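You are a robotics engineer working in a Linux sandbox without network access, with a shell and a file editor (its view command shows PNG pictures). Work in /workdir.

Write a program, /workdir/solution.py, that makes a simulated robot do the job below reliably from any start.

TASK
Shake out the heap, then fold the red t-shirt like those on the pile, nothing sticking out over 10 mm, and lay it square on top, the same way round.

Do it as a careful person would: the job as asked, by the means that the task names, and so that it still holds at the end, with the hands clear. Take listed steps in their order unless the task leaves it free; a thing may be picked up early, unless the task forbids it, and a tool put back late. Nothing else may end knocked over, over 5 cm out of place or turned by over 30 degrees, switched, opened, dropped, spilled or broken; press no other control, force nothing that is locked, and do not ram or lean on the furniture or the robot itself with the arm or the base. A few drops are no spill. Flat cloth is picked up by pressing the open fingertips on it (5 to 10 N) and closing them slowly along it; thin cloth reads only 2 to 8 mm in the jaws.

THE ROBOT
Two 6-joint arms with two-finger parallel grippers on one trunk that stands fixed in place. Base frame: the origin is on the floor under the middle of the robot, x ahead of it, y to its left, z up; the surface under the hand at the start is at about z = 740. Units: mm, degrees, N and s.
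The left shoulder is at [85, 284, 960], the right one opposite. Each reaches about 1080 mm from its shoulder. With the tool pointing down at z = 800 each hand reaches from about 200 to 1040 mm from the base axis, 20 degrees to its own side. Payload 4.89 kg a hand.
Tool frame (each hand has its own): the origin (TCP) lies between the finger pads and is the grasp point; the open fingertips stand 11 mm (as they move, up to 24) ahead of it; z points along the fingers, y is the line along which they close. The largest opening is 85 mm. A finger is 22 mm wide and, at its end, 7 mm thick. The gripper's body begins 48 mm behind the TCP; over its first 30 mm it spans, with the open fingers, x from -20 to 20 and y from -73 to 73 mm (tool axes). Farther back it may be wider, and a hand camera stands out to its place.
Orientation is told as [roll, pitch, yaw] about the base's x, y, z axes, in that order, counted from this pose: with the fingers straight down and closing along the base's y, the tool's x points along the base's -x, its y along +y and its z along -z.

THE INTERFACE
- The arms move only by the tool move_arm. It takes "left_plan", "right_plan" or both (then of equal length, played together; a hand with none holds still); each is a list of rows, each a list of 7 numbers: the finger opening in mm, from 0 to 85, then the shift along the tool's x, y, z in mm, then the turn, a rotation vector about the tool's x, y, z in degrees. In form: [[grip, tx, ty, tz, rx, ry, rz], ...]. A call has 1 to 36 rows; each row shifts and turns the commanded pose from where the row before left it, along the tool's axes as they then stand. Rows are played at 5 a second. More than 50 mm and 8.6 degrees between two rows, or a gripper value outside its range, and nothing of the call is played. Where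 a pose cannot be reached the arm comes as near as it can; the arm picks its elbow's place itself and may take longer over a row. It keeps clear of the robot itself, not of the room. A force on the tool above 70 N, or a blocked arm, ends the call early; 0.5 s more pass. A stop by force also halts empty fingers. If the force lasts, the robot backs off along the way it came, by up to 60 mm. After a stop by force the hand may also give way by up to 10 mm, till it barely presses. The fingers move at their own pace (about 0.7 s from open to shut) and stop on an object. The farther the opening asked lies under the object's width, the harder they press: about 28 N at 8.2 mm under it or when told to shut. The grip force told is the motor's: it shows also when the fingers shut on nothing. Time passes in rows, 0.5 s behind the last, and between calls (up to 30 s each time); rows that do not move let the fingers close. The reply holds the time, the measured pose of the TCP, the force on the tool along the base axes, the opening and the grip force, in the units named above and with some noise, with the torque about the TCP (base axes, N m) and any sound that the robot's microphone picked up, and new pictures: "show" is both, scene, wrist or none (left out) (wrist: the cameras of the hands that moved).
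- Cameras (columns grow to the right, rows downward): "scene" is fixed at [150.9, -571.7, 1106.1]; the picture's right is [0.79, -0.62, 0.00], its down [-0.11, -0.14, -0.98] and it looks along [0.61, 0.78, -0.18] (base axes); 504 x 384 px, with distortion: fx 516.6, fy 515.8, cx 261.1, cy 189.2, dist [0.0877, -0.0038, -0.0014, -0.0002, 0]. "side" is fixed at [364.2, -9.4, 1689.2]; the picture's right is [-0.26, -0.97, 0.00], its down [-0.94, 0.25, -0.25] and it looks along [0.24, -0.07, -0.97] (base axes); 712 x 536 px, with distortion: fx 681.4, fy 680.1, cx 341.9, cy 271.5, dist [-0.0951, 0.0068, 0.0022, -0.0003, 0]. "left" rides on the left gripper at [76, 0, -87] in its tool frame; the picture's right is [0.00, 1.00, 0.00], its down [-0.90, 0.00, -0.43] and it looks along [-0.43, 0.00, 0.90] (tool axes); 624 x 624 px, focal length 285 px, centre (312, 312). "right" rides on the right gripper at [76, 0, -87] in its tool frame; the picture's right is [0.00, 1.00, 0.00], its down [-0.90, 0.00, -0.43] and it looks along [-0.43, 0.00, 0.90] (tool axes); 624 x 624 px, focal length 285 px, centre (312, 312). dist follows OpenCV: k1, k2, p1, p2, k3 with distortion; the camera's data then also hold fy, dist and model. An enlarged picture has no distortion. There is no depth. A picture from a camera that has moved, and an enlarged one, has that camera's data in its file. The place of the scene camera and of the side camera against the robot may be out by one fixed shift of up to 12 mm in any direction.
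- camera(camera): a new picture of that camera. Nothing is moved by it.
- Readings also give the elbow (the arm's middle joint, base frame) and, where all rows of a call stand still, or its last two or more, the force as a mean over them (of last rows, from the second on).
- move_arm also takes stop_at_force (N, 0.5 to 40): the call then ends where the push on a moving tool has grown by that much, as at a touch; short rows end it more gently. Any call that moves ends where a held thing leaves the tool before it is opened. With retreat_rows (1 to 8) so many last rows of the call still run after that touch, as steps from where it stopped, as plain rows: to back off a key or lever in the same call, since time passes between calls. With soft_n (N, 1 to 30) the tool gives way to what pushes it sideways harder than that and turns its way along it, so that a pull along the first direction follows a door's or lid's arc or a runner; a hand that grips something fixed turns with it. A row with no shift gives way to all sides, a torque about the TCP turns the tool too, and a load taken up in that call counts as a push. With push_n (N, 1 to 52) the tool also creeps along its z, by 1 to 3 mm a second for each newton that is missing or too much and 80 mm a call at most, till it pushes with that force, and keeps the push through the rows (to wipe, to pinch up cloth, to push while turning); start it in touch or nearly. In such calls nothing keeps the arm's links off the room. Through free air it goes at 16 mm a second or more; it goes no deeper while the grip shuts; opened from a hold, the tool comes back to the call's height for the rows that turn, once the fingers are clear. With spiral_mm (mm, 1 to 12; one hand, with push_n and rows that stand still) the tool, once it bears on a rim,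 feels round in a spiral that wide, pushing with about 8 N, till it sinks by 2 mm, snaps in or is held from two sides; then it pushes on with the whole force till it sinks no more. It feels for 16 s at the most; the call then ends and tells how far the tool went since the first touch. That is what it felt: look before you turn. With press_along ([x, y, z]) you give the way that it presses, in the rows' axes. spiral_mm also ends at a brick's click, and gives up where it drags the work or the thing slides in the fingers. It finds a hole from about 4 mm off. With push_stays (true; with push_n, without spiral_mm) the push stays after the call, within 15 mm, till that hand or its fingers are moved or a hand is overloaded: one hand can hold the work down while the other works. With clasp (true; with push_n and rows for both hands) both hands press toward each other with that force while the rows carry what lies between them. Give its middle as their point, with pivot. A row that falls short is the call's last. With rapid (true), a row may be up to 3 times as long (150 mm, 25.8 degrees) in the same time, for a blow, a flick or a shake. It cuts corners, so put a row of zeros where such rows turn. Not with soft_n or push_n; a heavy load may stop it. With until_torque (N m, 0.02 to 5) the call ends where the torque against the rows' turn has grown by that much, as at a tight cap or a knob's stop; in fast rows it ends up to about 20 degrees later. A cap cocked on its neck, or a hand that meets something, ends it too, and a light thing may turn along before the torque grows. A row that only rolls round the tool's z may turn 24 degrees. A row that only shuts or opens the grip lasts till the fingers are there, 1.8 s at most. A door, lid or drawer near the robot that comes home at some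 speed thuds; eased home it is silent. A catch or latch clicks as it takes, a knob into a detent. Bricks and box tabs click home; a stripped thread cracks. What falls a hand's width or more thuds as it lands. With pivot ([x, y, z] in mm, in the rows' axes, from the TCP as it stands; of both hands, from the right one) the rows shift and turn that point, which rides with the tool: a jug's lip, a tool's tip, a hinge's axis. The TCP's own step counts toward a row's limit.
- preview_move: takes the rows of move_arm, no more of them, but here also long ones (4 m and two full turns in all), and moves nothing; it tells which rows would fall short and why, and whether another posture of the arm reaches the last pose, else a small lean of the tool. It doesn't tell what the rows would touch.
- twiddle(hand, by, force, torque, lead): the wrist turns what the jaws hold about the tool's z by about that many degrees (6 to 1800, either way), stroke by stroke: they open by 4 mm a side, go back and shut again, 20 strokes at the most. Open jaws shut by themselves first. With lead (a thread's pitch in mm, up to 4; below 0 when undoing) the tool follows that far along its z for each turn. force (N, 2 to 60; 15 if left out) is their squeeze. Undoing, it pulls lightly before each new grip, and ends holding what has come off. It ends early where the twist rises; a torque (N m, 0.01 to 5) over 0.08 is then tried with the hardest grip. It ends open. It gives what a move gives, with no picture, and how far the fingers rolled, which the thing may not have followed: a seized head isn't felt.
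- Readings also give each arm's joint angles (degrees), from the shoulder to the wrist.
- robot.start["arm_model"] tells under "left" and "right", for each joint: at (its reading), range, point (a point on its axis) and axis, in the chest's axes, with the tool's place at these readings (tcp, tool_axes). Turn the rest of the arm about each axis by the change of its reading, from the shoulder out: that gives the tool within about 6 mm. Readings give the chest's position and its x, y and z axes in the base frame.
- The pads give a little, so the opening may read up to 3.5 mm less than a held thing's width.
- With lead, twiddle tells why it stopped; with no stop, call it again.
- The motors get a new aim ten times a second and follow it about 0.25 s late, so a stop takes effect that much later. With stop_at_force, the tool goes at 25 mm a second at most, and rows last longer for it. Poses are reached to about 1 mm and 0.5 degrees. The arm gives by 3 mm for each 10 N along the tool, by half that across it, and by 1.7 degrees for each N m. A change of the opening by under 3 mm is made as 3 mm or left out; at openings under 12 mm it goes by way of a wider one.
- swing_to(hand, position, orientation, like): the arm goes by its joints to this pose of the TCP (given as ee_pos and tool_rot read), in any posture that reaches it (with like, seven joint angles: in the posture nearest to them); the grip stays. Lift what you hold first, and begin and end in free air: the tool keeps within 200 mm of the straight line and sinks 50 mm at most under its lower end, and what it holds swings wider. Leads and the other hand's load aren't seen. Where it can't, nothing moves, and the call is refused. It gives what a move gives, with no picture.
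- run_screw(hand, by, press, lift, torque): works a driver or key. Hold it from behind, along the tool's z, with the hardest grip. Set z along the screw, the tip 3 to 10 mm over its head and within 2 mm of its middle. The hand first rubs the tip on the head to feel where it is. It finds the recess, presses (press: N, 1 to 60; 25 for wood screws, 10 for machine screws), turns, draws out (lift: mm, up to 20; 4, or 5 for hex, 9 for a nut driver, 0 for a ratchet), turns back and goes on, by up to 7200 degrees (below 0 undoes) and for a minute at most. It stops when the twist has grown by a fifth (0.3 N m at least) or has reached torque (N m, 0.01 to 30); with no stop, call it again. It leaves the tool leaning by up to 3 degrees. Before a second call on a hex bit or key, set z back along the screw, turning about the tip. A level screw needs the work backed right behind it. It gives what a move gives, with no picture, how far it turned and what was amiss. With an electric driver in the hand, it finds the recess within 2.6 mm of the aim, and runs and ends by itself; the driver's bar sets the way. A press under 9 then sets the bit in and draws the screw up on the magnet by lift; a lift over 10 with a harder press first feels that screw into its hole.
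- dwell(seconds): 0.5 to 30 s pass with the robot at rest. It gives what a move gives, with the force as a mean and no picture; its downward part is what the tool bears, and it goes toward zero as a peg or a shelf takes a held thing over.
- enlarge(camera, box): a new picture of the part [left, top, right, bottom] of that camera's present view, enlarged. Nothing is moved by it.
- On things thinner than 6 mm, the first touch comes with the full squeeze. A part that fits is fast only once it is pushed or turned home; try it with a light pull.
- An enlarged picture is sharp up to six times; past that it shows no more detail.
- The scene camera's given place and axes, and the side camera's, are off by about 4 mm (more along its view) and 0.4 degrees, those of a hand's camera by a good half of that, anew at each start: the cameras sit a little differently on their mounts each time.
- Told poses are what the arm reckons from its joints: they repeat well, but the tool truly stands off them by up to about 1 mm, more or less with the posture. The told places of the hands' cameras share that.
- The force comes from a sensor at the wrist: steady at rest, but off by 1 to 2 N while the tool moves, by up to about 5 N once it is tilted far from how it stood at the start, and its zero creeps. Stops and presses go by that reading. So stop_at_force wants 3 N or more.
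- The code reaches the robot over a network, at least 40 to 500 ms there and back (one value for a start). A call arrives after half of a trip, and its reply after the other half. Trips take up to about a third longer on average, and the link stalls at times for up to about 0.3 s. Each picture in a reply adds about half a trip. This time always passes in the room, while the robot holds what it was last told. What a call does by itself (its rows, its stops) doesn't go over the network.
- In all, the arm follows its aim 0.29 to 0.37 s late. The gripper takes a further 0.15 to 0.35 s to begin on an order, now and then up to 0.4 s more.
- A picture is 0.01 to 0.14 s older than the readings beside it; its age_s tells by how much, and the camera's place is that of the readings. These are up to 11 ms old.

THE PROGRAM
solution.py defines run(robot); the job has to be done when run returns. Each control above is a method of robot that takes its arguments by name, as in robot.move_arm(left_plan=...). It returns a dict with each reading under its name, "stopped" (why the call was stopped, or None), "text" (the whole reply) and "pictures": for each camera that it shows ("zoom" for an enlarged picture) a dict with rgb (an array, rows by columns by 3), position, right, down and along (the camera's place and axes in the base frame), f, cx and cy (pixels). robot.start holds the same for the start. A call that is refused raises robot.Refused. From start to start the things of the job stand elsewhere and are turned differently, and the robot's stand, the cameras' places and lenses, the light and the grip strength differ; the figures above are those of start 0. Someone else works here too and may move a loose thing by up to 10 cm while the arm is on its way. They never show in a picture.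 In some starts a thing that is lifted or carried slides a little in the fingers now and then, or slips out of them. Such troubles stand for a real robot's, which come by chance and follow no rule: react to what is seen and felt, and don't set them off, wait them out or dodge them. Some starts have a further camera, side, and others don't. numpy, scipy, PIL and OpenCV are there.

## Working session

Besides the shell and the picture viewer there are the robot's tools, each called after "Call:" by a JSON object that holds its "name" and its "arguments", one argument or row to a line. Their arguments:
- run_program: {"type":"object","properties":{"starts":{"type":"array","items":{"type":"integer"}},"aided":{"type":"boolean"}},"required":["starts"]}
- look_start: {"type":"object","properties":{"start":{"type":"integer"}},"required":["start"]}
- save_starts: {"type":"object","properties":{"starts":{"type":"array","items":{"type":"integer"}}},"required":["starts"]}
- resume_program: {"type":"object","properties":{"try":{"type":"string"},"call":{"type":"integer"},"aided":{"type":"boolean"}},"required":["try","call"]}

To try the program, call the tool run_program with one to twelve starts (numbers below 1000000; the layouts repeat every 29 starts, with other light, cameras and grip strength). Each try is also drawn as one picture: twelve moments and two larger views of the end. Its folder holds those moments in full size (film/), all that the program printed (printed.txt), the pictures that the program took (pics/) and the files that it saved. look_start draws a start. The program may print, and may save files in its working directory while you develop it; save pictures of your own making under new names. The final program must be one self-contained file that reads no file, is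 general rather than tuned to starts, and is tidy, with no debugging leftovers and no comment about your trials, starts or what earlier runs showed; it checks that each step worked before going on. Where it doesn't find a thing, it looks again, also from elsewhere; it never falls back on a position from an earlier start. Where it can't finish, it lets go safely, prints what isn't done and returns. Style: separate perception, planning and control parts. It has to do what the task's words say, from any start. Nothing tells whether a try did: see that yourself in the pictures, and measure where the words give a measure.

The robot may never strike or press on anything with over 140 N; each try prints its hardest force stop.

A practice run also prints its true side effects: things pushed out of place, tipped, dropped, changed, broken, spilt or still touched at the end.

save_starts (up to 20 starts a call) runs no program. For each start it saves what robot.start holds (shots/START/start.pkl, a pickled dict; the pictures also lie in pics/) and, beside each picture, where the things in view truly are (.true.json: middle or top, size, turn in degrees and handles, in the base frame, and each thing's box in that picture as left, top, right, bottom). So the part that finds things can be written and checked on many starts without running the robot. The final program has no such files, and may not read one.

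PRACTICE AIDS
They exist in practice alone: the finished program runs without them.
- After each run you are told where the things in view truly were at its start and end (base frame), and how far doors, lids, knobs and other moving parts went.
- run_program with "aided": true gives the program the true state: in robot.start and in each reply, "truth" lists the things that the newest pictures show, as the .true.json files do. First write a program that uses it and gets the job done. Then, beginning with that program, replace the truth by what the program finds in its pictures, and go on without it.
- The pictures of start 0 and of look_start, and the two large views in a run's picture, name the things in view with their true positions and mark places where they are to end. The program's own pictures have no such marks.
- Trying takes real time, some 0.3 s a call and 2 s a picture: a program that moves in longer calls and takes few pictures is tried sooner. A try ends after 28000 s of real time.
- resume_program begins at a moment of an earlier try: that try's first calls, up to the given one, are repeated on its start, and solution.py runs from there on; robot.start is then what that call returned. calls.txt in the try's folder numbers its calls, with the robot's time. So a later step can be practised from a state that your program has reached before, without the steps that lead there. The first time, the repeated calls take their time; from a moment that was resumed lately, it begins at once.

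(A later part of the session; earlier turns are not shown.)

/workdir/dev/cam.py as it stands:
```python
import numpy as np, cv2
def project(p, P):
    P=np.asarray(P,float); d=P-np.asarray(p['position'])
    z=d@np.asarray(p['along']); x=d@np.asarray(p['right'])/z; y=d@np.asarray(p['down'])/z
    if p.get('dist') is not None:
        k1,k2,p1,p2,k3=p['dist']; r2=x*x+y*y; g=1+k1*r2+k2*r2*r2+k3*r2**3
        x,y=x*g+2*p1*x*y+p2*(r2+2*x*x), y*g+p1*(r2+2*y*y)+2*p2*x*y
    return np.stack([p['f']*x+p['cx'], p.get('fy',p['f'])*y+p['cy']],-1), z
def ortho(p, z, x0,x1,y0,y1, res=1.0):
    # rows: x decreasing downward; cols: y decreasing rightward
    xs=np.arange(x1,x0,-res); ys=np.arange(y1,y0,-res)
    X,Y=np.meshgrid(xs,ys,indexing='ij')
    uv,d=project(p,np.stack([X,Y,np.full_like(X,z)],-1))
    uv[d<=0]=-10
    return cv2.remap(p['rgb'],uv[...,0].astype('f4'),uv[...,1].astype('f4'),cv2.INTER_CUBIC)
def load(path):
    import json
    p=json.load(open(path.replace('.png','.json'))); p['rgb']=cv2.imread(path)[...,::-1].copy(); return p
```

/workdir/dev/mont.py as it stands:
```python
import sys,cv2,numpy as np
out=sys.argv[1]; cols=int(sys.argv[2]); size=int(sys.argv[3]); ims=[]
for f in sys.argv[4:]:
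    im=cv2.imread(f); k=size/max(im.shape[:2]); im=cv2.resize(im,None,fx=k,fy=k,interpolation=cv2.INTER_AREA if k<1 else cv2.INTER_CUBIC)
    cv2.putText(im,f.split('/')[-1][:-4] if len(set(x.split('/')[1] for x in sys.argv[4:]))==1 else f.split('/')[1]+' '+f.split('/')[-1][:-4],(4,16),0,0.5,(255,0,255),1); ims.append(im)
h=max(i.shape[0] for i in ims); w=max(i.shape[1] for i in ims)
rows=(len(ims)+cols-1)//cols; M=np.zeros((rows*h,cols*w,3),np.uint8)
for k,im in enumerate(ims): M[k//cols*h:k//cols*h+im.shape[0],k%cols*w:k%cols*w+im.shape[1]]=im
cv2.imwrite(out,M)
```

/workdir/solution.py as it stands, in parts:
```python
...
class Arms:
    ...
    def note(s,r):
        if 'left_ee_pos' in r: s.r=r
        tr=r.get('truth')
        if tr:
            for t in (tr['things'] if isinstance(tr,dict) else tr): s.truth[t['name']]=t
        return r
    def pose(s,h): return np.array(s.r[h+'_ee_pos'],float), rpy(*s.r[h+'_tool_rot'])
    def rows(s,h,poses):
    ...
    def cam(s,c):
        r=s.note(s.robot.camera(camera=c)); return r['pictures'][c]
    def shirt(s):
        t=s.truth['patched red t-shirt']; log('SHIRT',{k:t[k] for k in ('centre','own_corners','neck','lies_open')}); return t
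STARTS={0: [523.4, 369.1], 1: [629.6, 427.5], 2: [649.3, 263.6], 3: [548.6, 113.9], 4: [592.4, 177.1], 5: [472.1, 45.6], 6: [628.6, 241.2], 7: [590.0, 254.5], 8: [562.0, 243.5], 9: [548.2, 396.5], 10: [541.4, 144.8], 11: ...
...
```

View /workdir/dev/a.png

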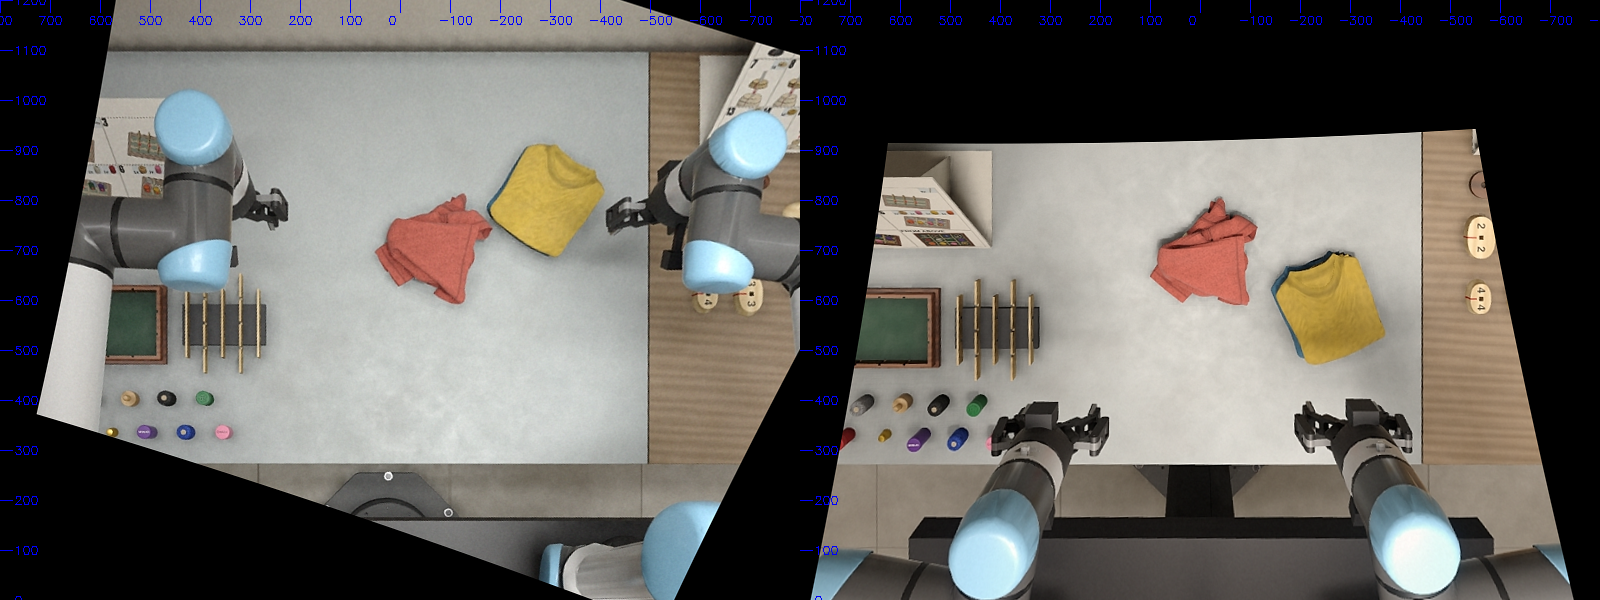

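```bash
cd /workdir; cat > dev/lib2.py <<'E'
import numpy as np, cv2, time, itertools
from dataclasses import dataclass, replace, field
from scipy.spatial.transform import Rotation
def log(*a):
    with open('log.txt','a') as f: print(*a,file=f)
HANDS=('left','right'); SIDE={'left':1,'right':-1}; UP=np.array([0,0,1.]); DOWNWARD=np.diag([-1.,1.,-1.])
def heading(v): return float(np.degrees(np.arctan2(v[1],v[0])))
def toward(a): return np.array([np.cos(np.radians(a)),np.sin(np.radians(a))])
def unit(v): v=np.asarray(v,float); return v/max(np.linalg.norm(v),1e-9)
def wrap(a,p=360.): return (a+p/2)%p-p/2
def at(xy,z): return np.array([xy[0],xy[1],z],float)
@dataclass(frozen=True)
class Pose:
    pos: np.ndarray
    yaw: float=0.
    lean: np.ndarray=(0.,0.)
    grip: float=85.
    def rot(s):
        return Rotation.from_rotvec([-s.lean[1],s.lean[0],0],degrees=True).as_matrix()@Rotation.from_euler('z',s.yaw,degrees=True).as_matrix()@DOWNWARD
    def but(s,**k): return replace(s,**k)
    def shifted(s,d): return replace(s,pos=np.asarray(s.pos,float)+d)
    def blend(s,o,f):
        m=lambda a,b: np.asarray(a,float)*(1-f)+np.asarray(b,float)*f
        return Pose(m(s.pos,o.pos),float(m(s.yaw,o.yaw)),m(s.lean,o.lean),o.grip)
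BASE={h:np.array([60,420.*SIDE[h],960]) for h in HANDS}
def arm_heading(h,wrist):
    d=wrist[:2]-BASE[h][:2]; return heading(d)+SIDE[h]*np.degrees(np.arcsin(min(1,134/np.linalg.norm(d))))
def chain(h,p):
    R=p.rot(); pos=np.asarray(p.pos,float); W=pos-242*R[:,2]; hd=arm_heading(h,W); a=at(toward(hd),0); n=np.cross(UP,a)
    u=unit(np.cross(R[:,2],n)); P6=W-100*u; rho=(P6-BASE[h])@a; dz=P6[2]-BASE[h][2]; dist=np.hypot(rho,dz)
    el=np.arctan2(dz,rho)+np.arccos(np.clip((425**2+dist**2-392**2)/(2*425*dist),-1,1))
    E=BASE[h]+425*(np.cos(el)*a+np.sin(el)*UP); out=SIDE[h]*n
    caps=[(pos+15*R[:,2],pos-48*R[:,2],22),(pos-75*R[:,2],W-20*R[:,2],45),(pos+R@[76,0,-87],pos+R@[40,0,-110],28),(W,P6-15*u,42),(P6,P6+127*out,42),(P6+127*out,E,42)]
    return dict(reach=817-dist,twist=175-abs(p.yaw-hd),caps=caps)
def gap(c1,c2):
    t=np.linspace(0,1,9)[:,None]
    P=[np.vstack([a+t*(b-a) for a,b,_ in c]) for c in (c1,c2)]; r=[np.repeat([x[2] for x in c],9) for c in (c1,c2)]
    return float((np.linalg.norm(P[0][:,None]-P[1][None],axis=2)-r[0][:,None]-r[1][None]).min())
def margins(pair):
    c={h:chain(h,pair[h]) for h in pair}
    return min(v['reach'] for v in c.values()),min(v['twist'] for v in c.values()),gap(c['left']['caps'],c['right']['caps'])
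class Arms:
    def __init__(s,robot):
        s.robot=robot; s.truth={}; s.note(robot.start)
        s.grip={h:(0. if s.r[h+'_width']<14 else min(85.,round(s.r[h+'_width']))) for h in HANDS}
    def note(s,r):
        if 'left_ee_pos' in r: s.r=r
        tr=r.get('truth')
        if tr:
            for t in (tr['things'] if isinstance(tr,dict) else tr): s.truth[t['name']]=t
        return r
    def pose(s,h):
        pos=np.array(s.r[h+'_ee_pos'],float); R=Rotation.from_euler('xyz',s.r[h+'_tool_rot'],degrees=True).as_matrix()@DOWNWARD
        back=-R[:,2]; lean=unit(back[:2])*np.degrees(np.arccos(np.clip(back[2],-1,1)))
        yaw=heading(Rotation.from_rotvec([lean[1],-lean[0],0],degrees=True).apply(-R[:,0])); hd=arm_heading(h,pos+242*back)
        return Pose(pos,hd+wrap(yaw-hd),lean,s.grip[h])
    def rows(s,h,poses):
        p=s.pose(h); out=[]
        for q in poses:
            R=p.rot(); out.append([float(v) for v in (q.grip,*(R.T@(q.pos-p.pos)),*Rotation.from_matrix(R.T@q.rot()).as_rotvec(degrees=True))]); p=q
        return out
    def play(s,paths,show=None,**kw):
        n=max(len(v) for v in paths.values())
        for i in range(0,n,36):
            a={h+'_plan':s.rows(h,v[i:i+36]) for h,v in paths.items()}
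            if show and i+36>=n: a['show']=show
            t=time.time(); r=s.note(s.robot.move_arm(**a,**kw))
            for h,v in paths.items(): s.grip[h]=v[i:i+36][-1].grip
            log('move',n,kw or '','t',r['t'],'real %.0f'%(time.time()-t),(r['stopped'] or '')[:70],*[(h[0],r[h+'_ee_pos'],'err %.0f'%np.linalg.norm(r[h+'_ee_pos']-v[i:i+36][-1].pos),r[h+'_width'],r[h+'_force']) for h,v in paths.items()])
            if r['stopped']: break
        return r
    def go(s,step=45,turn=8,show=None,hold=0,opts={},**tg):
        tg={h:(v if isinstance(v,list) else [v]) for h,v in tg.items()}
        cur={h:s.pose(h) for h in tg}; paths={h:[] for h in tg}
        for k in range(max(len(v) for v in tg.values())):
            nx={h:v[min(k,len(v)-1)] for h,v in tg.items()}
            m=max(1,*[int(np.ceil(max(np.linalg.norm(nx[h].pos-cur[h].pos)/step,np.hypot(nx[h].yaw-cur[h].yaw,np.linalg.norm(np.subtract(nx[h].lean,cur[h].lean)))*(1+np.linalg.norm(nx[h].lean)/400)/turn))) for h in tg])
            for h in tg: paths[h]+=[cur[h].blend(nx[h],i/m) for i in range(1,m+1)]
            cur=nx
        for h in tg: paths[h]+=[paths[h][-1]]*hold
        return s.play(paths,show=show,**opts)
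    def cam(s,c): return s.note(s.robot.camera(camera=c))['pictures'][c]
    def shirt(s):
        t=s.truth['patched red t-shirt']; log('SHIRT',{k:t[k] for k in ('centre','own_corners','neck','lies_open','top_z')}); return t
def overhead(A,h,xy,z=1120):
    o='left' if h=='right' else 'right'
    A.go(**{h:Pose(at(np.add(xy,[40,0]),z),0,(-15,0)),o:Pose(at([520,xy[1]+SIDE[o]*380],1080))})
    A.note(A.robot.enlarge(camera=h,box=[92,20,532,460])); return A.shirt()
def pinch(A,poses,force=7,show=None):
    A.go(**{h:[p.but(pos=at(p.pos,860)),p.but(pos=at(p.pos,790)),p] for h,p in poses.items()})
    A.play({h:[p]*2 for h,p in poses.items()},push_n=force,show=show)
    return A.play({h:[A.pose(h).but(grip=0)] for h in poses},push_n=force,show=show)
def release(A,hands,opening=35,back=45,show=None):
    A.go(**{h:A.pose(h).but(grip=opening) for h in hands})
    A.go(**{h:[A.pose(h).shifted(-back*A.pose(h).rot()[:,2]),A.pose(h).shifted(-back*A.pose(h).rot()[:,2]+90*UP)] for h in hands},step=30,show=show)
E
cat > dev/mk.sh <<'E'
#!/bin/bash
cd /workdir; cat dev/lib2.py "$1" > solution.py; python3 -c "import ast;ast.parse(open('solution.py').read())"
E
cat > dev/e4.py <<'E'

def run(robot):
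    A=Arms(robot)
    a,b=np.array([600,62.]),np.array([463,-52.]); y0=140; half=np.linalg.norm(a-b)/2
    P={'left':Pose(at(a,770),-141,grip=36),'right':Pose(at(b,770),39,grip=36)}
    log(margins(P))
    pinch(A,P,show='wrist')
    L,R=A.pose('left'),A.pose('right')
    def pair(x,z,lean=0,h=half): return L.but(pos=at([x,y0+h],z),yaw=-90,lean=(lean,0)),R.but(pos=at([x,y0-h],z),yaw=90,lean=(lean,0))
    l,r=pair(720,1190)
    A.go(left=[L.shifted([-60,70,200]),l],right=[R.shifted([-60,70,200]),r],show='scene'); A.shirt()
    l,r=A.pose('left'),A.pose('right')
    A.play({h:[p.shifted([dx,0,dz]) for dx,dz in ((60,50),(60,50),(-50,-10),(-50,-10),(60,50),(60,50),(0,0),(0,0),(0,0))] for h,p in (('left',l),('right',r))},rapid=True,show='scene'); A.shirt()
    ks=[pair(760,1110),pair(560,900,-15),pair(420,800,-40),pair(345,772,-50)]
    A.go(left=[k[0] for k in ks],right=[k[1] for k in ks],step=35,show='both'); A.shirt()
    release(A,HANDS,show='wrist')
    overhead(A,'left',[500,y0])
E
dev/mk.sh dev/e4.py; tail -3 runs/005_start21/calls.txt
```

```text
17 42.7 s move_arm
18 42.9 s camera
19 43.2 s enlarge
```

Call:
{"name": "resume_program", "arguments": {
  "try": "005_start21",
  "call": 19,
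  "aided": true
}}

```text
start 21: the program ran to its end; ended at 70 s after 10 calls; force stops 0; side effects: none; picture: runs/006_start21/film.png
truly, at the start (base frame, mm): patched red t-shirt middle [659.0, 38.0, 763.0], its own corners (two of the hem, then the upper outer ends) [[573.0, 8.0, 742.0], [649.0, -42.0, 755.0], [724.0, -43.0, 751.0], [612.0, 135.0, 741.0]], the middle of its top edge [769.0, 17.0, 755.0], 24% lying open; short divider middle [545.0, 383.0, 757.0], turned -180.0 degrees; long divider middle [545.0, 418.0, 757.0], turned -180.0 degrees; short divider middle [545.0, 453.0, 757.0], turned -180.0 degrees; folded yellow t-shirt middle [597.0, -225.0, 770.0], turned -102.0 degrees; divider holder middle [545.0, 453.0, 746.0], turned -90.0 degrees; long divider middle [545.0, 488.0, 757.0], turned -180.0 degrees; folded blue t-shirt middle [601.0, -222.0, 750.0], turned -104.0 degrees; short divider middle [545.0, 523.0, 757.0], turned -180.0 degrees; green button tube middle [398.0, 487.0, 762.0], turned -90.0 degrees; leaflet middle [799.0, 675.0, 873.0], turned -90.0 degrees; pink chalk shaker middle [332.0, 450.0, 760.0], turned -90.0 degrees; blue darning wool middle [332.0, 525.0, 761.0], turned -90.0 degrees
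truly, at the end (base frame, mm): patched red t-shirt middle [740.0, 119.0, 766.0], its own corners (two of the hem, then the upper outer ends) [[750.0, 264.0, 742.0], [722.0, 50.0, 741.0], [672.0, 51.0, 752.0], [826.0, 201.0, 753.0]], the middle of its top edge [763.0, 101.0, 763.0], 24% lying open; folded yellow t-shirt middle [597.0, -225.0, 770.0], turned -102.0 degrees; folded blue t-shirt middle [601.0, -222.0, 750.0], turned -104.0 degrees; number four slice middle [605.0, -500.0, 749.0], turned -180.0 degrees; short divider middle [545.0, 383.0, 757.0], turned -180.0 degrees
```

```bash
cd /workdir; d=$(ls -d runs/* | tail -1); echo $d; cat $d/log.txt; ls $d/pics | grep png | tr '\n' ' '; tail -3 $d/calls.txt
```

```text
runs/006_start21
(np.float64(280.59031888138475), np.float64(55.606573450124415), 69.47611814502449)
move 21  t 48.4 real 9  ('l', [599.6, 61.3, 770.1], 'err 1', 36.5, [0.3, -0.8, -0.2]) ('r', [465.0, -51.3, 771.0], 'err 2', 35.7, [0.2, 0.6, 0.8])
move 2 {'push_n': 7} t 49.7 real 11  ('l', [600.1, 62.0, 765.4], 'err 5', 36.5, [0.2, -0.5, 2.8]) ('r', [463.2, -51.9, 765.7], 'err 4', 35.7, [-0.2, 0.1, 1.1])
move 1 {'push_n': 7} t 55.8 real 60  ('l', [600.3, 61.8, 766.5], 'err 1', 3.0, [0.0, -1.0, 8.3]) ('r', [462.7, -51.2, 766.4], 'err 1', 3.0, [1.1, 1.3, 6.9])
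move 14  t 59.8 real 35  ('l', [719.2, 230.0, 1185.9], 'err 4', 3.0, [-0.1, -1.4, -0.7]) ('r', [697.6, 50.9, 1168.9], 'err 31', 3.0, [0.1, 0.4, -1.3])
SHIRT {'centre': [706.0, 157.0, 1013.0], 'own_corners': [[712.0, 298.0, 832.0], [681.0, 61.0, 811.0], [661.0, 79.0, 1056.0], [788.0, 256.0, 1081.0]], 'neck': [724.0, 140.0, 1146.0], 'lies_open': 0.16, 'top_z': 1178.0}
move 9 {'rapid': True} t 61.5 real 17  ('l', [778.5, 228.3, 1235.6], 'err 77', 3.0, [-2.8, -5.6, -3.2]) ('r', [698.9, 51.4, 1169.9], 'err 2', 3.0, [3.1, 5.4, 1.2])
SHIRT {'centre': [754.0, 169.0, 1045.0], 'own_corners': [[781.0, 288.0, 881.0], [728.0, 133.0, 832.0], [663.0, 93.0, 1063.0], [851.0, 229.0, 1131.0]], 'neck': [752.0, 135.0, 1172.0], 'lies_open': 0.15, 'top_z': 1228.0}
move 21  t 63.1 real 15  ('l', [769.4, 230.6, 1174.0], 'err 585', 3.0, [-0.1, -2.0, -0.2]) ('r', [719.8, 48.9, 1145.2], 'err 529', 3.0, [-0.1, 1.8, 0.2])
SHIRT {'centre': [742.0, 157.0, 995.0], 'own_corners': [[761.0, 287.0, 818.0], [712.0, 78.0, 789.0], [686.0, 84.0, 1035.0], [838.0, 218.0, 1070.0]], 'neck': [758.0, 137.0, 1128.0], 'lies_open': 0.16, 'top_z': 1166.0}
move 1  t 64.8 real 16  ('l', [769.5, 230.6, 1173.2], 'err 1', 35.3, [0.4, -0.5, 0.6]) ('r', [719.9, 48.7, 1145.3], 'err 0', 35.3, [-0.6, 0.1, -0.1])
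move 5  t 65.9 real 11  ('l', [769.9, 230.7, 1196.0], 'err 112', 35.3, [0.4, -0.2, -1.0]) ('r', [718.7, 47.8, 1149.0], 'err 131', 35.3, [0.7, 0.3, -0.9])
move 12  t 69.7 real 6  ('l', [540.1, 140.4, 1119.5], 'err 1', 85.1, [0.5, -0.6, 0.2]) ('r', [519.9, -240.3, 1080.1], 'err 0', 85.1, [0.0, -0.2, -0.2])
SHIRT {'centre': [740.0, 119.0, 766.0], 'own_corners': [[750.0, 264.0, 742.0], [722.0, 50.0, 741.0], [672.0, 51.0, 752.0], [826.0, 201.0, 753.0]], 'neck': [763.0, 101.0, 763.0], 'lies_open': 0.24, 'top_z': 832.0}
026_zoom.png 029_left.png 029_right.png 030_left.png 030_right.png 032_scene.png 033_scene.png 034_left.png 034_right.png 034_scene.png 036_left.png 036_right.png 039_zoom.png 27 65.9 s move_arm
28 69.7 s move_arm
29 69.9 s enlarge
```

```bash
cd /workdir; python3 - <<'E'
s=open('dev/lib2.py').read()
s=s.replace("""        n=max(len(v) for v in paths.values())
        for i in range(0,n,36):""","""        n=max(len(v) for v in paths.values())
        m=np.min([margins({h:paths[h][i] if h in paths else s.pose(h) for h in HANDS}) for i in range(n)],axis=0)
        if m.min()<25: log('MARGINS',m.round())
        for i in range(0,n,36):""")
s=s.replace("""    A.play({h:[p]*2 for h,p in poses.items()},push_n=force,show=show)
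    return A.play({h:[A.pose(h).but(grip=0)] for h in poses},push_n=force,show=show)""","""    A.play({h:[A.pose(h)]*4 for h,p in poses.items()},push_n=force,show=show)
    return A.play({h:[A.pose(h).but(grip=g) for g in (p.grip/2,0)] for h,p in poses.items()},show=show)""")
open('dev/lib2.py','w').write(s)
s=open('dev/e4.py').read()
s=s.replace("pair(720,1190)","pair(680,1170,-30)").replace("pair(760,1110),pair(560,900,-15)","pair(760,1110,-35),pair(560,900,-35)").replace("((60,50),(60,50),(-50,-10),(-50,-10),(60,50),(60,50),(0,0),(0,0),(0,0))","((50,40),(50,40),(-50,0),(-50,0),(50,40),(50,40),(0,0),(0,0),(0,0))").replace("770),-141","768),-141").replace("770),39","768),39")
open('dev/e4.py','w').write(s)
E
cd dev; python3 -c "
from lib2 import *
for x,z,l in [(720,1190,0),(680,1170,-30),(730,1210,-30),(760,1110,-35),(345,772,-50)]:
    print(x,z,l,margins({'left':Pose(at([x,229],z),-90,(l,0)),'right':Pose(at([x,51],z),90,(l,0))}))
print(chain('right',Pose(at([697.6,50.9],1168.9),90))['reach'])
"; cd ..; dev/mk.sh dev/e4.py
```

```text
720 1190 0 (np.float64(-26.998452578944352), np.float64(89.89377490034806), 88.0)
680 1170 -30 (np.float64(123.34676635848041), np.float64(91.42067983234256), 88.0)
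730 1210 -30 (np.float64(69.85173071744146), np.float64(90.85494060792223), 88.0)
760 1110 -35 (np.float64(116.40412426058697), np.float64(90.73154558432182), 88.0)
345 772 -50 (np.float64(433.07617281890754), np.float64(108.98953763114362), 88.0)
0.06130274163149352
```

Call:
{"name": "resume_program", "arguments": {
  "try": "005_start21",
  "call": 19,
  "aided": true
}}

```text
start 21: the program ran to its end; ended at 72 s after 10 calls; force stops 0; side effects: none; picture: runs/007_start21/film.png
truly, at the start (base frame, mm): patched red t-shirt middle [659.0, 38.0, 763.0], its own corners (two of the hem, then the upper outer ends) [[573.0, 8.0, 742.0], [649.0, -42.0, 755.0], [724.0, -43.0, 751.0], [612.0, 135.0, 741.0]], the middle of its top edge [769.0, 17.0, 755.0], 24% lying open; short divider middle [545.0, 383.0, 757.0], turned -180.0 degrees; long divider middle [545.0, 418.0, 757.0], turned -180.0 degrees; short divider middle [545.0, 453.0, 757.0], turned -180.0 degrees; folded yellow t-shirt middle [597.0, -225.0, 770.0], turned -102.0 degrees; divider holder middle [545.0, 453.0, 746.0], turned -90.0 degrees; long divider middle [545.0, 488.0, 757.0], turned -180.0 degrees; folded blue t-shirt middle [601.0, -222.0, 750.0], turned -104.0 degrees; short divider middle [545.0, 523.0, 757.0], turned -180.0 degrees; green button tube middle [398.0, 487.0, 762.0], turned -90.0 degrees; leaflet middle [799.0, 675.0, 873.0], turned -90.0 degrees; pink chalk shaker middle [332.0, 450.0, 760.0], turned -90.0 degrees; blue darning wool middle [332.0, 525.0, 761.0], turned -90.0 degrees
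truly, at the end (base frame, mm): patched red t-shirt middle [525.0, 146.0, 745.0], its own corners (two of the hem, then the upper outer ends) [[719.0, 288.0, 742.0], [689.0, 30.0, 742.0], [447.0, 49.0, 741.0], [463.0, 244.0, 741.0]], the middle of its top edge [358.0, 144.0, 742.0], 84% lying open; folded yellow t-shirt middle [597.0, -225.0, 770.0], turned -102.0 degrees; folded blue t-shirt middle [601.0, -222.0, 750.0], turned -104.0 degrees; number four slice middle [605.0, -500.0, 749.0], turned -180.0 degrees; short divider middle [545.0, 383.0, 757.0], turned -180.0 degrees
```

```bash
cd /workdir; d=$(ls -d runs/* | tail -1); echo $d; cat $d/log.txt; tail -1 $d/calls.txt; python3 dev/orth.py dev/b.png 1 280 0.8 744 $(ls $d/pics/*zoom.png | tail -1); python3 dev/mont.py dev/c.png 3 350 $(ls $d/pics/*left.png | tail -4) $(ls $d/pics/*scene.png | tail -2); python3 -c "
import cv2,numpy as np
cv2.imwrite('dev/a.png',np.hstack([cv2.imread('dev/b.png'),cv2.imread('dev/c.png')]))"
```

```text
runs/007_start21
(np.float64(280.78050576487385), np.float64(55.606573450124415), 69.47611814502449)
move 21  t 48.4 real 10  ('l', [599.7, 61.4, 768.3], 'err 1', 36.5, [0.4, -0.8, 0.0]) ('r', [464.5, -51.0, 769.1], 'err 2', 35.7, [0.1, 0.5, 0.8])
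move 4 {'push_n': 7} t 50.1 real 18  ('l', [599.9, 61.2, 765.1], 'err 3', 36.9, [-1.3, 0.3, 8.0]) ('r', [464.5, -51.0, 765.0], 'err 4', 36.1, [-1.0, -0.6, 8.0])
move 2  t 53.4 real 35  ('l', [600.3, 61.1, 766.6], 'err 2', 2.7, [0.2, -0.9, 10.2]) ('r', [465.8, -49.8, 766.0], 'err 2', 3.0, [-1.1, 0.7, 10.9])
move 13  t 57.1 real 38  ('l', [681.6, 228.0, 1164.8], 'err 6', 2.3, [0.3, -1.2, 0.3]) ('r', [679.5, 51.0, 1164.4], 'err 6', 3.0, [-0.3, 0.4, -0.7])
SHIRT {'centre': [697.0, 148.0, 1002.0], 'own_corners': [[657.0, 252.0, 811.0], [744.0, 46.0, 810.0], [644.0, 48.0, 1040.0], [649.0, 270.0, 1051.0]], 'neck': [708.0, 140.0, 1145.0], 'lies_open': 0.15, 'top_z': 1162.0}
move 9 {'rapid': True} t 59.8 real 25  ('l', [681.1, 228.1, 1164.5], 'err 1', 2.3, [0.4, -1.6, 0.4]) ('r', [679.1, 51.1, 1164.6], 'err 0', 3.0, [0.1, 0.2, -1.4])
SHIRT {'centre': [674.0, 148.0, 1002.0], 'own_corners': [[643.0, 289.0, 815.0], [649.0, 39.0, 806.0], [634.0, 37.0, 1044.0], [646.0, 239.0, 1045.0]], 'neck': [707.0, 140.0, 1145.0], 'lies_open': 0.2, 'top_z': 1162.0}
move 20  t 64.6 real 48  ('l', [395.4, 229.6, 790.5], 'err 54', 2.3, [0.4, -2.1, 0.9]) ('r', [370.0, 50.4, 781.5], 'err 27', 3.0, [0.9, 0.3, 0.0])
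SHIRT {'centre': [527.0, 145.0, 748.0], 'own_corners': [[718.0, 288.0, 742.0], [689.0, 30.0, 742.0], [446.0, 48.0, 741.0], [463.0, 244.0, 741.0]], 'neck': [411.0, 138.0, 777.0], 'lies_open': 0.78, 'top_z': 791.0}
move 1  t 66.6 real 16  ('l', [395.5, 229.6, 790.3], 'err 0', 35.7, [0.5, -1.2, 1.0]) ('r', [369.9, 50.5, 781.3], 'err 0', 35.3, [0.2, -0.3, -0.1])
move 5  t 67.7 real 10  ('l', [391.8, 230.2, 794.4], 'err 122', 35.7, [0.8, -1.4, 0.8]) ('r', [353.8, 50.3, 796.7], 'err 107', 35.3, [-0.2, -0.1, -1.6])
move 13  t 71.3 real 18  ('l', [539.6, 139.4, 1120.1], 'err 1', 85.1, [0.2, -0.8, 0.1]) ('r', [519.7, -241.1, 1079.2], 'err 1', 85.1, [-0.4, 0.0, -0.2])
SHIRT {'centre': [525.0, 146.0, 745.0], 'own_corners': [[719.0, 288.0, 742.0], [689.0, 30.0, 742.0], [447.0, 49.0, 741.0], [463.0, 244.0, 741.0]], 'neck': [358.0, 144.0, 742.0], 'lies_open': 0.84, 'top_z': 766.0}
29 71.5 s enlarge
```

View /workdir/dev/a.png

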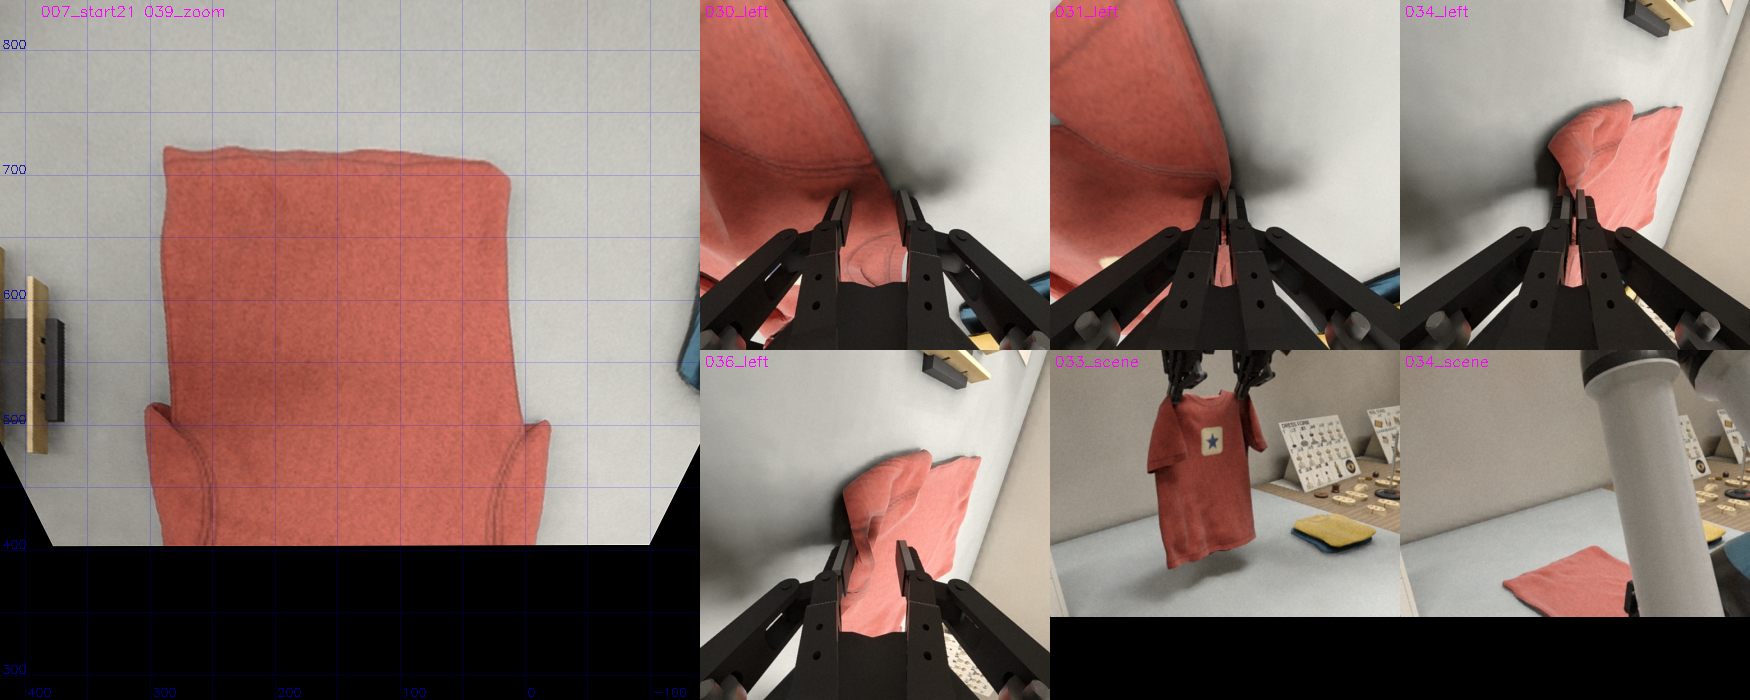

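```bash
cd /workdir; python3 - <<'E'
s=open('dev/lib2.py').read()
s=s.replace("""Pose(at(np.add(xy,[40,0]),z),0,(-15,0))""","""Pose(at(np.add(xy,[50,0]),z),0,(18,0))""").replace("""    A.note(A.robot.enlarge(camera=h,box=[92,20,532,460])); return A.shirt()""","""    p=A.note(A.robot.enlarge(camera=h,box=[92,40,532,480]))['pictures']['zoom']; A.shirt(); return p""")
s+='''
def project(p,P):
    d=np.asarray(P,float)-p['position']; z=np.maximum(d@p['along'],1e-3)
    return np.stack([p['f']*(d@p['right'])/z+p['cx'],p['f']*(d@p['down'])/z+p['cy']],-1)
def red_points(p,z=744):
    X,Y=np.meshgrid(np.arange(200,1100.),np.arange(-650,600.),indexing='ij'); uv=project(p,np.stack([X,Y,np.full_like(X,z)],-1)).astype('f4')
    im=cv2.remap(p['rgb'],uv[...,0],uv[...,1],cv2.INTER_LINEAR).astype(float); r,g,b=im[...,0],im[...,1],im[...,2]
    m=((r>1.45*g)&(r>1.45*b)&(r>50)&(g<1.5*b+10)).astype('u1'); n,l,st,_=cv2.connectedComponentsWithStats(m); m=l==1+np.argmax(st[1:,4])
    return np.stack([X[m],Y[m]],-1)
def choose(slots):
    """slots: two lists of Poses; pick hands and flips"""
    best=None
    for order in (HANDS,HANDS[::-1]):
        for fl in itertools.product((-360,-180,0,180,360),repeat=2):
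            c={h:[p.but(yaw=p.yaw+f) for p in s] for h,s,f in zip(order,slots,fl)}
            if max(abs(p.yaw) for v in c.values() for p in v)>240: continue
            m=np.min([margins({h:c[h][i] for h in HANDS}) for i in range(len(slots[0]))],axis=0)
            sc=min(m[0],m[1]*3,m[2],100)+0.05*min(m[2],200)-0.02*sum(abs(v[0].yaw) for v in c.values())
            if best is None or sc>best[0]: best=(sc,c,m)
    log('choose',best[2].round(),{h:(v[0].pos.round(),round(v[0].yaw)) for h,v in best[1].items()})
    return best[1]
def carry(A,slots,step=30,opening=24,show='scene',back=45):
    c=choose(slots); pinch(A,{h:v[0] for h,v in c.items()},show='wrist')
    A.go(**{h:[p.but(grip=0) for p in v[1:]] for h,v in c.items()},step=step,show='both')
    release(A,HANDS,opening,back)
'''
open('dev/lib2.py','w').write(s)
E
cat > dev/e5.py <<'E'

def run(robot):
    A=Arms(robot); yc=146
    overhead(A,'left',[520,yc])
    for sg,over in ((1,25),(-1,8)):
        y=yc+sg*88+(25 if sg<0 else 0)*0.6
        def slot(x): 
            return [Pose(at([x,y],768),0,(0,0),36),Pose(at([x,y-sg*45],860)),Pose(at([x,y-sg*135],925)),Pose(at([x,y-sg*135],905)),Pose(at([x,y-sg*45],795),0,(0,sg*25)),Pose(at([x,y+sg*over],772),0,(0,sg*40))]
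        carry(A,[slot(394),slot(700)])
        pts=red_points(overhead(A,'left',[520,yc]))
    band=pts[abs(pts[:,0]-549)<10]; lo,hi=band[:,1].min(),band[:,1].max(); x0=pts[:,0].min()+195; log('band',lo,hi,x0)
    def slot(y): return [Pose(at([x0,y],775),90,(0,0),40),Pose(at([x0,y],900),90),Pose(at([x0-60,y],985),90),Pose(at([x0-170,y],965),90),Pose(at([x0-40,y],805),90,(25,0)),Pose(at([x0+25,y],778),90,(40,0))]
    carry(A,[slot(lo+16),slot(hi-16)],opening=30)
    pts=red_points(overhead(A,'left',[520,yc]),750)
    ym=(pts[:,1].min()+pts[:,1].max())/2; xe=pts[abs(pts[:,1]-ym)<15][:,0].max(); log('edge',xe,ym)
    A.go(left=Pose(at([520,450],1080)))
    pinch(A,{'right':Pose(at([xe-16,ym],778),90,(0,0),44)},show='wrist')
    d=toward(-12); e=np.array([597,-225])-99*d
    P=lambda xy,z,yaw,lean=0: Pose(at(xy,z),yaw,-lean*d,0)
    A.go(right=[P([xe-50,ym],880,90),P([xe-120,ym],1000,90),P(e+200*d,1030,-102)],left=Pose(at([520,330],1000),0,(0,60)),step=35,show='both',hold=2); A.shirt()
    A.go(right=[P(e+200*d,1005,-102),P(e+50*d,850,-102,25),P(e+2*d,820,-102,45)],step=30,show='both'); A.shirt()
    release(A,['right'],34)
    overhead(A,'right',[597,-225],1050); A.cam('scene')
E
dev/mk.sh dev/e5.py
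```

```text
(no output)
```

Call:
{"name": "resume_program", "arguments": {
  "try": "007_start21",
  "call": 29,
  "aided": true
}}

```text
start 21: the program ran to its end; ended at 185 s after 38 calls; force stops 0; side effects: none; picture: runs/008_start21/film.png
truly, at the start (base frame, mm): patched red t-shirt middle [659.0, 38.0, 763.0], its own corners (two of the hem, then the upper outer ends) [[573.0, 8.0, 742.0], [649.0, -42.0, 755.0], [724.0, -43.0, 751.0], [612.0, 135.0, 741.0]], the middle of its top edge [769.0, 17.0, 755.0], 24% lying open; short divider middle [545.0, 383.0, 757.0], turned -180.0 degrees; long divider middle [545.0, 418.0, 757.0], turned -180.0 degrees; short divider middle [545.0, 453.0, 757.0], turned -180.0 degrees; folded yellow t-shirt middle [597.0, -225.0, 770.0], turned -102.0 degrees; divider holder middle [545.0, 453.0, 746.0], turned -90.0 degrees; long divider middle [545.0, 488.0, 757.0], turned -180.0 degrees; folded blue t-shirt middle [601.0, -222.0, 750.0], turned -104.0 degrees; short divider middle [545.0, 523.0, 757.0], turned -180.0 degrees; green button tube middle [398.0, 487.0, 762.0], turned -90.0 degrees; leaflet middle [799.0, 675.0, 873.0], turned -90.0 degrees; pink chalk shaker middle [332.0, 450.0, 760.0], turned -90.0 degrees; blue darning wool middle [332.0, 525.0, 761.0], turned -90.0 degrees
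truly, at the end (base frame, mm): patched red t-shirt middle [586.0, -227.0, 796.0], its own corners (two of the hem, then the upper outer ends) [[669.0, -273.0, 784.0], [657.0, -204.0, 783.0], [643.0, -222.0, 795.0], [613.0, -324.0, 757.0]], the middle of its top edge [663.0, -222.0, 823.0], 29% lying open; folded yellow t-shirt middle [597.0, -225.0, 770.0], turned -102.0 degrees; folded blue t-shirt middle [601.0, -222.0, 750.0], turned -104.0 degrees; short divider middle [545.0, 383.0, 757.0], turned -180.0 degrees; number four slice middle [605.0, -500.0, 749.0], turned -180.0 degrees; number two slice middle [725.0, -501.0, 749.0], turned -180.0 degrees; long divider middle [545.0, 418.0, 757.0], turned -180.0 degrees; short divider middle [545.0, 453.0, 757.0], turned -180.0 degrees; divider holder middle [545.0, 453.0, 746.0], turned -90.0 degrees
```

```bash
cd /workdir; d=$(ls -d runs/* | tail -1); echo $d; cat $d/log.txt | cut -c1-190; tail -1 $d/calls.txt; python3 dev/orth.py dev/a.png 3 220 0.85 744 $(ls $d/pics/*zoom.png | tail -5)
```

```text
runs/008_start21
move 5  t 73.7 real 2  ('l', [570.0, 145.2, 1120.5], 'err 1', 85.1, [0.1, -0.1, -0.9]) ('r', [520.3, -234.4, 1079.0], 'err 1', 85.1, [0.2, 0.0, -0.4])
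SHIRT {'centre': [525.0, 146.0, 745.0], 'own_corners': [[719.0, 288.0, 742.0], [689.0, 30.0, 742.0], [447.0, 49.0, 741.0], [463.0, 244.0, 741.0]], 'neck': [358.0, 144.0, 742.0], 'lies_open':
choose [  7. 115.  80.] {'right': (array([394., 234., 768.]), 0), 'left': (array([700., 234., 768.]), 0)}
move 15  t 77.9 real 7  ('r', [397.2, 234.3, 767.6], 'err 3', 36.5, [-0.4, 0.1, 0.5]) ('l', [700.3, 236.1, 768.2], 'err 2', 36.5, [-0.1, -0.5, 0.2])
move 4 {'push_n': 7} t 79.6 real 16  ('r', [397.2, 234.7, 765.2], 'err 2', 36.9, [-1.3, -1.0, 8.3]) ('l', [700.3, 235.9, 765.3], 'err 3', 36.5, [-0.9, 0.0, 7.7])
move 2  t 86.5 real 69  ('r', [398.0, 234.8, 766.4], 'err 1', 4.2, [0.3, 0.4, 9.7]) ('l', [700.6, 235.5, 766.5], 'err 1', 3.0, [-0.5, -1.4, 10.4])
MARGINS [  7. 115.  80.]
move 17  t 91.2 real 53  ('r', [393.1, 258.0, 767.1], 'err 5', 4.2, [-0.8, -0.8, 0.7]) ('l', [699.3, 259.1, 767.9], 'err 4', 3.0, [1.5, -0.1, 1.8])
MARGINS [  9. 115.  82.]
move 1  t 93.1 real 19  ('l', [699.5, 258.8, 768.4], 'err 1', 24.3, [1.5, -0.3, 3.3]) ('r', [393.2, 258.2, 767.8], 'err 1', 23.9, [-0.3, -0.6, 2.9])
MARGINS [-36. 114.  40.]
move 5  t 94.2 real 9  ('l', [699.1, 273.0, 784.2], 'err 110', 24.3, [1.2, 0.0, 1.2]) ('r', [392.8, 265.8, 777.4], 'err 117', 23.9, [-1.2, 0.0, -0.4])
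move 14  t 98.1 real 19  ('l', [570.2, 146.6, 1120.3], 'err 1', 85.1, [0.2, 0.2, -1.5]) ('r', [522.4, -232.7, 1080.9], 'err 3', 85.1, [0.3, 0.0, -1.1])
SHIRT {'centre': [522.0, 151.0, 747.0], 'own_corners': [[722.0, 208.0, 742.0], [687.0, 44.0, 742.0], [447.0, 63.0, 741.0], [440.0, 159.0, 741.0]], 'neck': [356.0, 166.0, 743.0], 'lies_open':
choose [101. 124.  93.] {'right': (array([394.,  73., 768.]), 0), 'left': (array([700.,  73., 768.]), 0)}
move 12  t 102.0 real 9  ('r', [394.8, 73.6, 768.5], 'err 1', 36.1, [1.1, 0.9, -0.6]) ('l', [699.9, 73.6, 768.1], 'err 1', 36.5, [0.3, -0.5, -0.2])
move 4 {'push_n': 7} t 103.7 real 18  ('r', [395.0, 73.7, 765.3], 'err 3', 36.5, [0.1, 0.1, 7.9]) ('l', [700.2, 73.2, 765.7], 'err 2', 36.5, [-1.1, 0.1, 8.7])
move 2  t 110.8 real 78  ('r', [395.4, 74.3, 766.4], 'err 1', 3.4, [-0.2, 0.4, 8.9]) ('l', [700.5, 72.4, 767.0], 'err 2', 3.0, [0.2, -1.3, 9.6])
move 17  t 115.4 real 53  ('r', [393.0, 63.6, 767.9], 'err 4', 3.0, [0.7, 0.6, 0.2]) ('l', [698.8, 65.6, 767.5], 'err 5', 2.7, [-0.2, -0.1, -2.5])
move 1  t 117.4 real 18  ('l', [698.8, 65.7, 768.3], 'err 1', 23.9, [0.1, 0.1, -0.6]) ('r', [392.9, 64.0, 768.5], 'err 1', 24.3, [0.2, 0.8, 3.4])
move 5  t 119.3 real 12  ('l', [699.3, 36.3, 891.7], 'err 1', 23.9, [-0.7, -0.4, -2.9]) ('r', [393.4, 35.1, 892.4], 'err 1', 24.3, [0.5, 0.4, -0.5])
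move 8  t 121.9 real 3  ('l', [570.6, 144.9, 1120.2], 'err 1', 85.1, [0.4, -0.1, -1.6]) ('r', [519.7, -234.7, 1079.1], 'err 1', 85.1, [-1.1, 0.5, -1.4])
SHIRT {'centre': [520.0, 161.0, 749.0], 'own_corners': [[720.0, 205.0, 742.0], [682.0, 92.0, 749.0], [415.0, 172.0, 743.0], [445.0, 154.0, 741.0]], 'neck': [354.0, 159.0, 742.0], 'lies_open'
band 68.0 252.0 527.0
choose [85. 89. 62.] {'right': (array([527.,  84., 775.]), 90), 'left': (array([527., 236., 775.]), -90)}
move 15  t 126.3 real 10  ('r', [526.4, 84.6, 775.7], 'err 1', 40.3, [-1.0, 0.4, 0.4]) ('l', [525.9, 237.4, 775.2], 'err 2', 39.9, [0.0, -0.1, 0.6])
move 4 {'push_n': 7} t 128.0 real 23  ('r', [526.3, 84.7, 767.8], 'err 8', 40.3, [0.4, -0.2, 2.8]) ('l', [526.5, 237.0, 767.5], 'err 8', 39.9, [-0.2, -0.1, 2.7])
move 2  t 135.1 real 130  ('r', [527.2, 84.9, 768.8], 'err 1', 6.5, [-0.5, 0.1, 4.9]) ('l', [526.7, 236.6, 768.9], 'err 1', 5.7, [-0.7, 0.2, 4.8])
move 23  t 140.8 real 115  ('r', [551.9, 83.9, 775.3], 'err 3', 4.9, [-0.2, 0.5, 1.2]) ('l', [550.7, 236.0, 775.2], 'err 3', 5.3, [-0.3, 1.0, -1.9])
move 1  t 142.8 real 22  ('l', [550.7, 236.1, 775.2], 'err 0', 30.4, [-0.1, 1.1, -1.9]) ('r', [551.7, 83.9, 775.1], 'err 0', 30.0, [0.0, 0.5, 0.7])
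move 5  t 144.7 real 11  ('l', [580.5, 236.2, 899.8], 'err 1', 30.4, [0.4, 0.5, -2.9]) ('r', [580.4, 83.4, 899.8], 'err 1', 30.0, [-0.9, 0.6, 0.7])
move 13  t 148.1 real 4  ('l', [569.3, 146.1, 1119.5], 'err 1', 85.1, [0.2, 0.7, -1.5]) ('r', [520.1, -233.5, 1080.6], 'err 1', 85.1, [-0.7, 0.0, -0.5])
SHIRT {'centre': [470.0, 162.0, 755.0], 'own_corners': [[380.0, 214.0, 749.0], [419.0, 91.0, 744.0], [429.0, 157.0, 748.0], [427.0, 202.0, 749.0]], 'neck': [380.0, 156.0, 746.0], 'lies_open'
edge 555.0 161.0
move 7  t 150.9 real 3  ('l', [519.7, 450.2, 1079.9], 'err 0', 85.1, [-0.1, -0.1, -0.3])
move 15  t 154.8 real 9  ('r', [538.5, 162.1, 780.0], 'err 2', 44.1, [-0.1, 0.8, 0.2])
move 4 {'push_n': 7} t 156.5 real 16  ('r', [537.8, 161.8, 768.3], 'err 12', 44.1, [-0.1, 0.2, 0.5])
move 2  t 163.4 real 100  ('r', [538.2, 162.3, 770.1], 'err 2', 6.1, [-0.8, 0.4, 4.2])
move 39  t 171.7 real 122  ('r', [684.3, -230.0, 1026.0], 'err 3', 5.3, [-0.2, -0.1, -1.2]) ('l', [520.4, 330.2, 1000.2], 'err 0', 85.1, [2.1, 1.1, 1.7])
move 39  t 173.1 real 31  ('r', [695.5, -245.3, 1030.0], 'err 1', 5.3, [-0.2, 0.1, -0.7]) ('l', [520.4, 330.2, 1000.2], 'err 0', 85.1, [1.5, 1.1, 1.6])
SHIRT {'centre': [698.0, -244.0, 927.0], 'own_corners': [[671.0, -271.0, 813.0], [678.0, -213.0, 836.0], [700.0, -245.0, 888.0], [675.0, -318.0, 832.0]], 'neck': [747.0, -244.0, 877.0], 'lie
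move 12  t 176.7 real 60  ('r', [502.2, -204.4, 820.3], 'err 1', 4.9, [-0.5, -0.8, -0.6])
SHIRT {'centre': [585.0, -226.0, 796.0], 'own_corners': [[668.0, -272.0, 787.0], [657.0, -204.0, 783.0], [642.0, -222.0, 796.0], [612.0, -323.0, 758.0]], 'neck': [657.0, -219.0, 832.0], 'lie
move 1  t 178.4 real 18  ('r', [502.1, -204.4, 820.1], 'err 0', 33.8, [-0.7, -0.7, -0.5])
move 5  t 180.2 real 7  ('r', [470.3, -196.9, 941.7], 'err 1', 33.8, [-0.4, 0.0, -1.4])
move 16  t 184.3 real 4  ('r', [646.4, -225.4, 1050.1], 'err 1', 84.7, [-0.6, -0.2, -0.8]) ('l', [520.4, 155.3, 1079.1], 'err 1', 85.1, [-0.1, 0.6, -0.2])
SHIRT {'centre': [586.0, -227.0, 796.0], 'own_corners': [[669.0, -273.0, 784.0], [657.0, -204.0, 783.0], [643.0, -222.0, 795.0], [613.0, -324.0, 757.0]], 'neck': [663.0, -222.0, 823.0], 'lie
67 184.8 s camera
```

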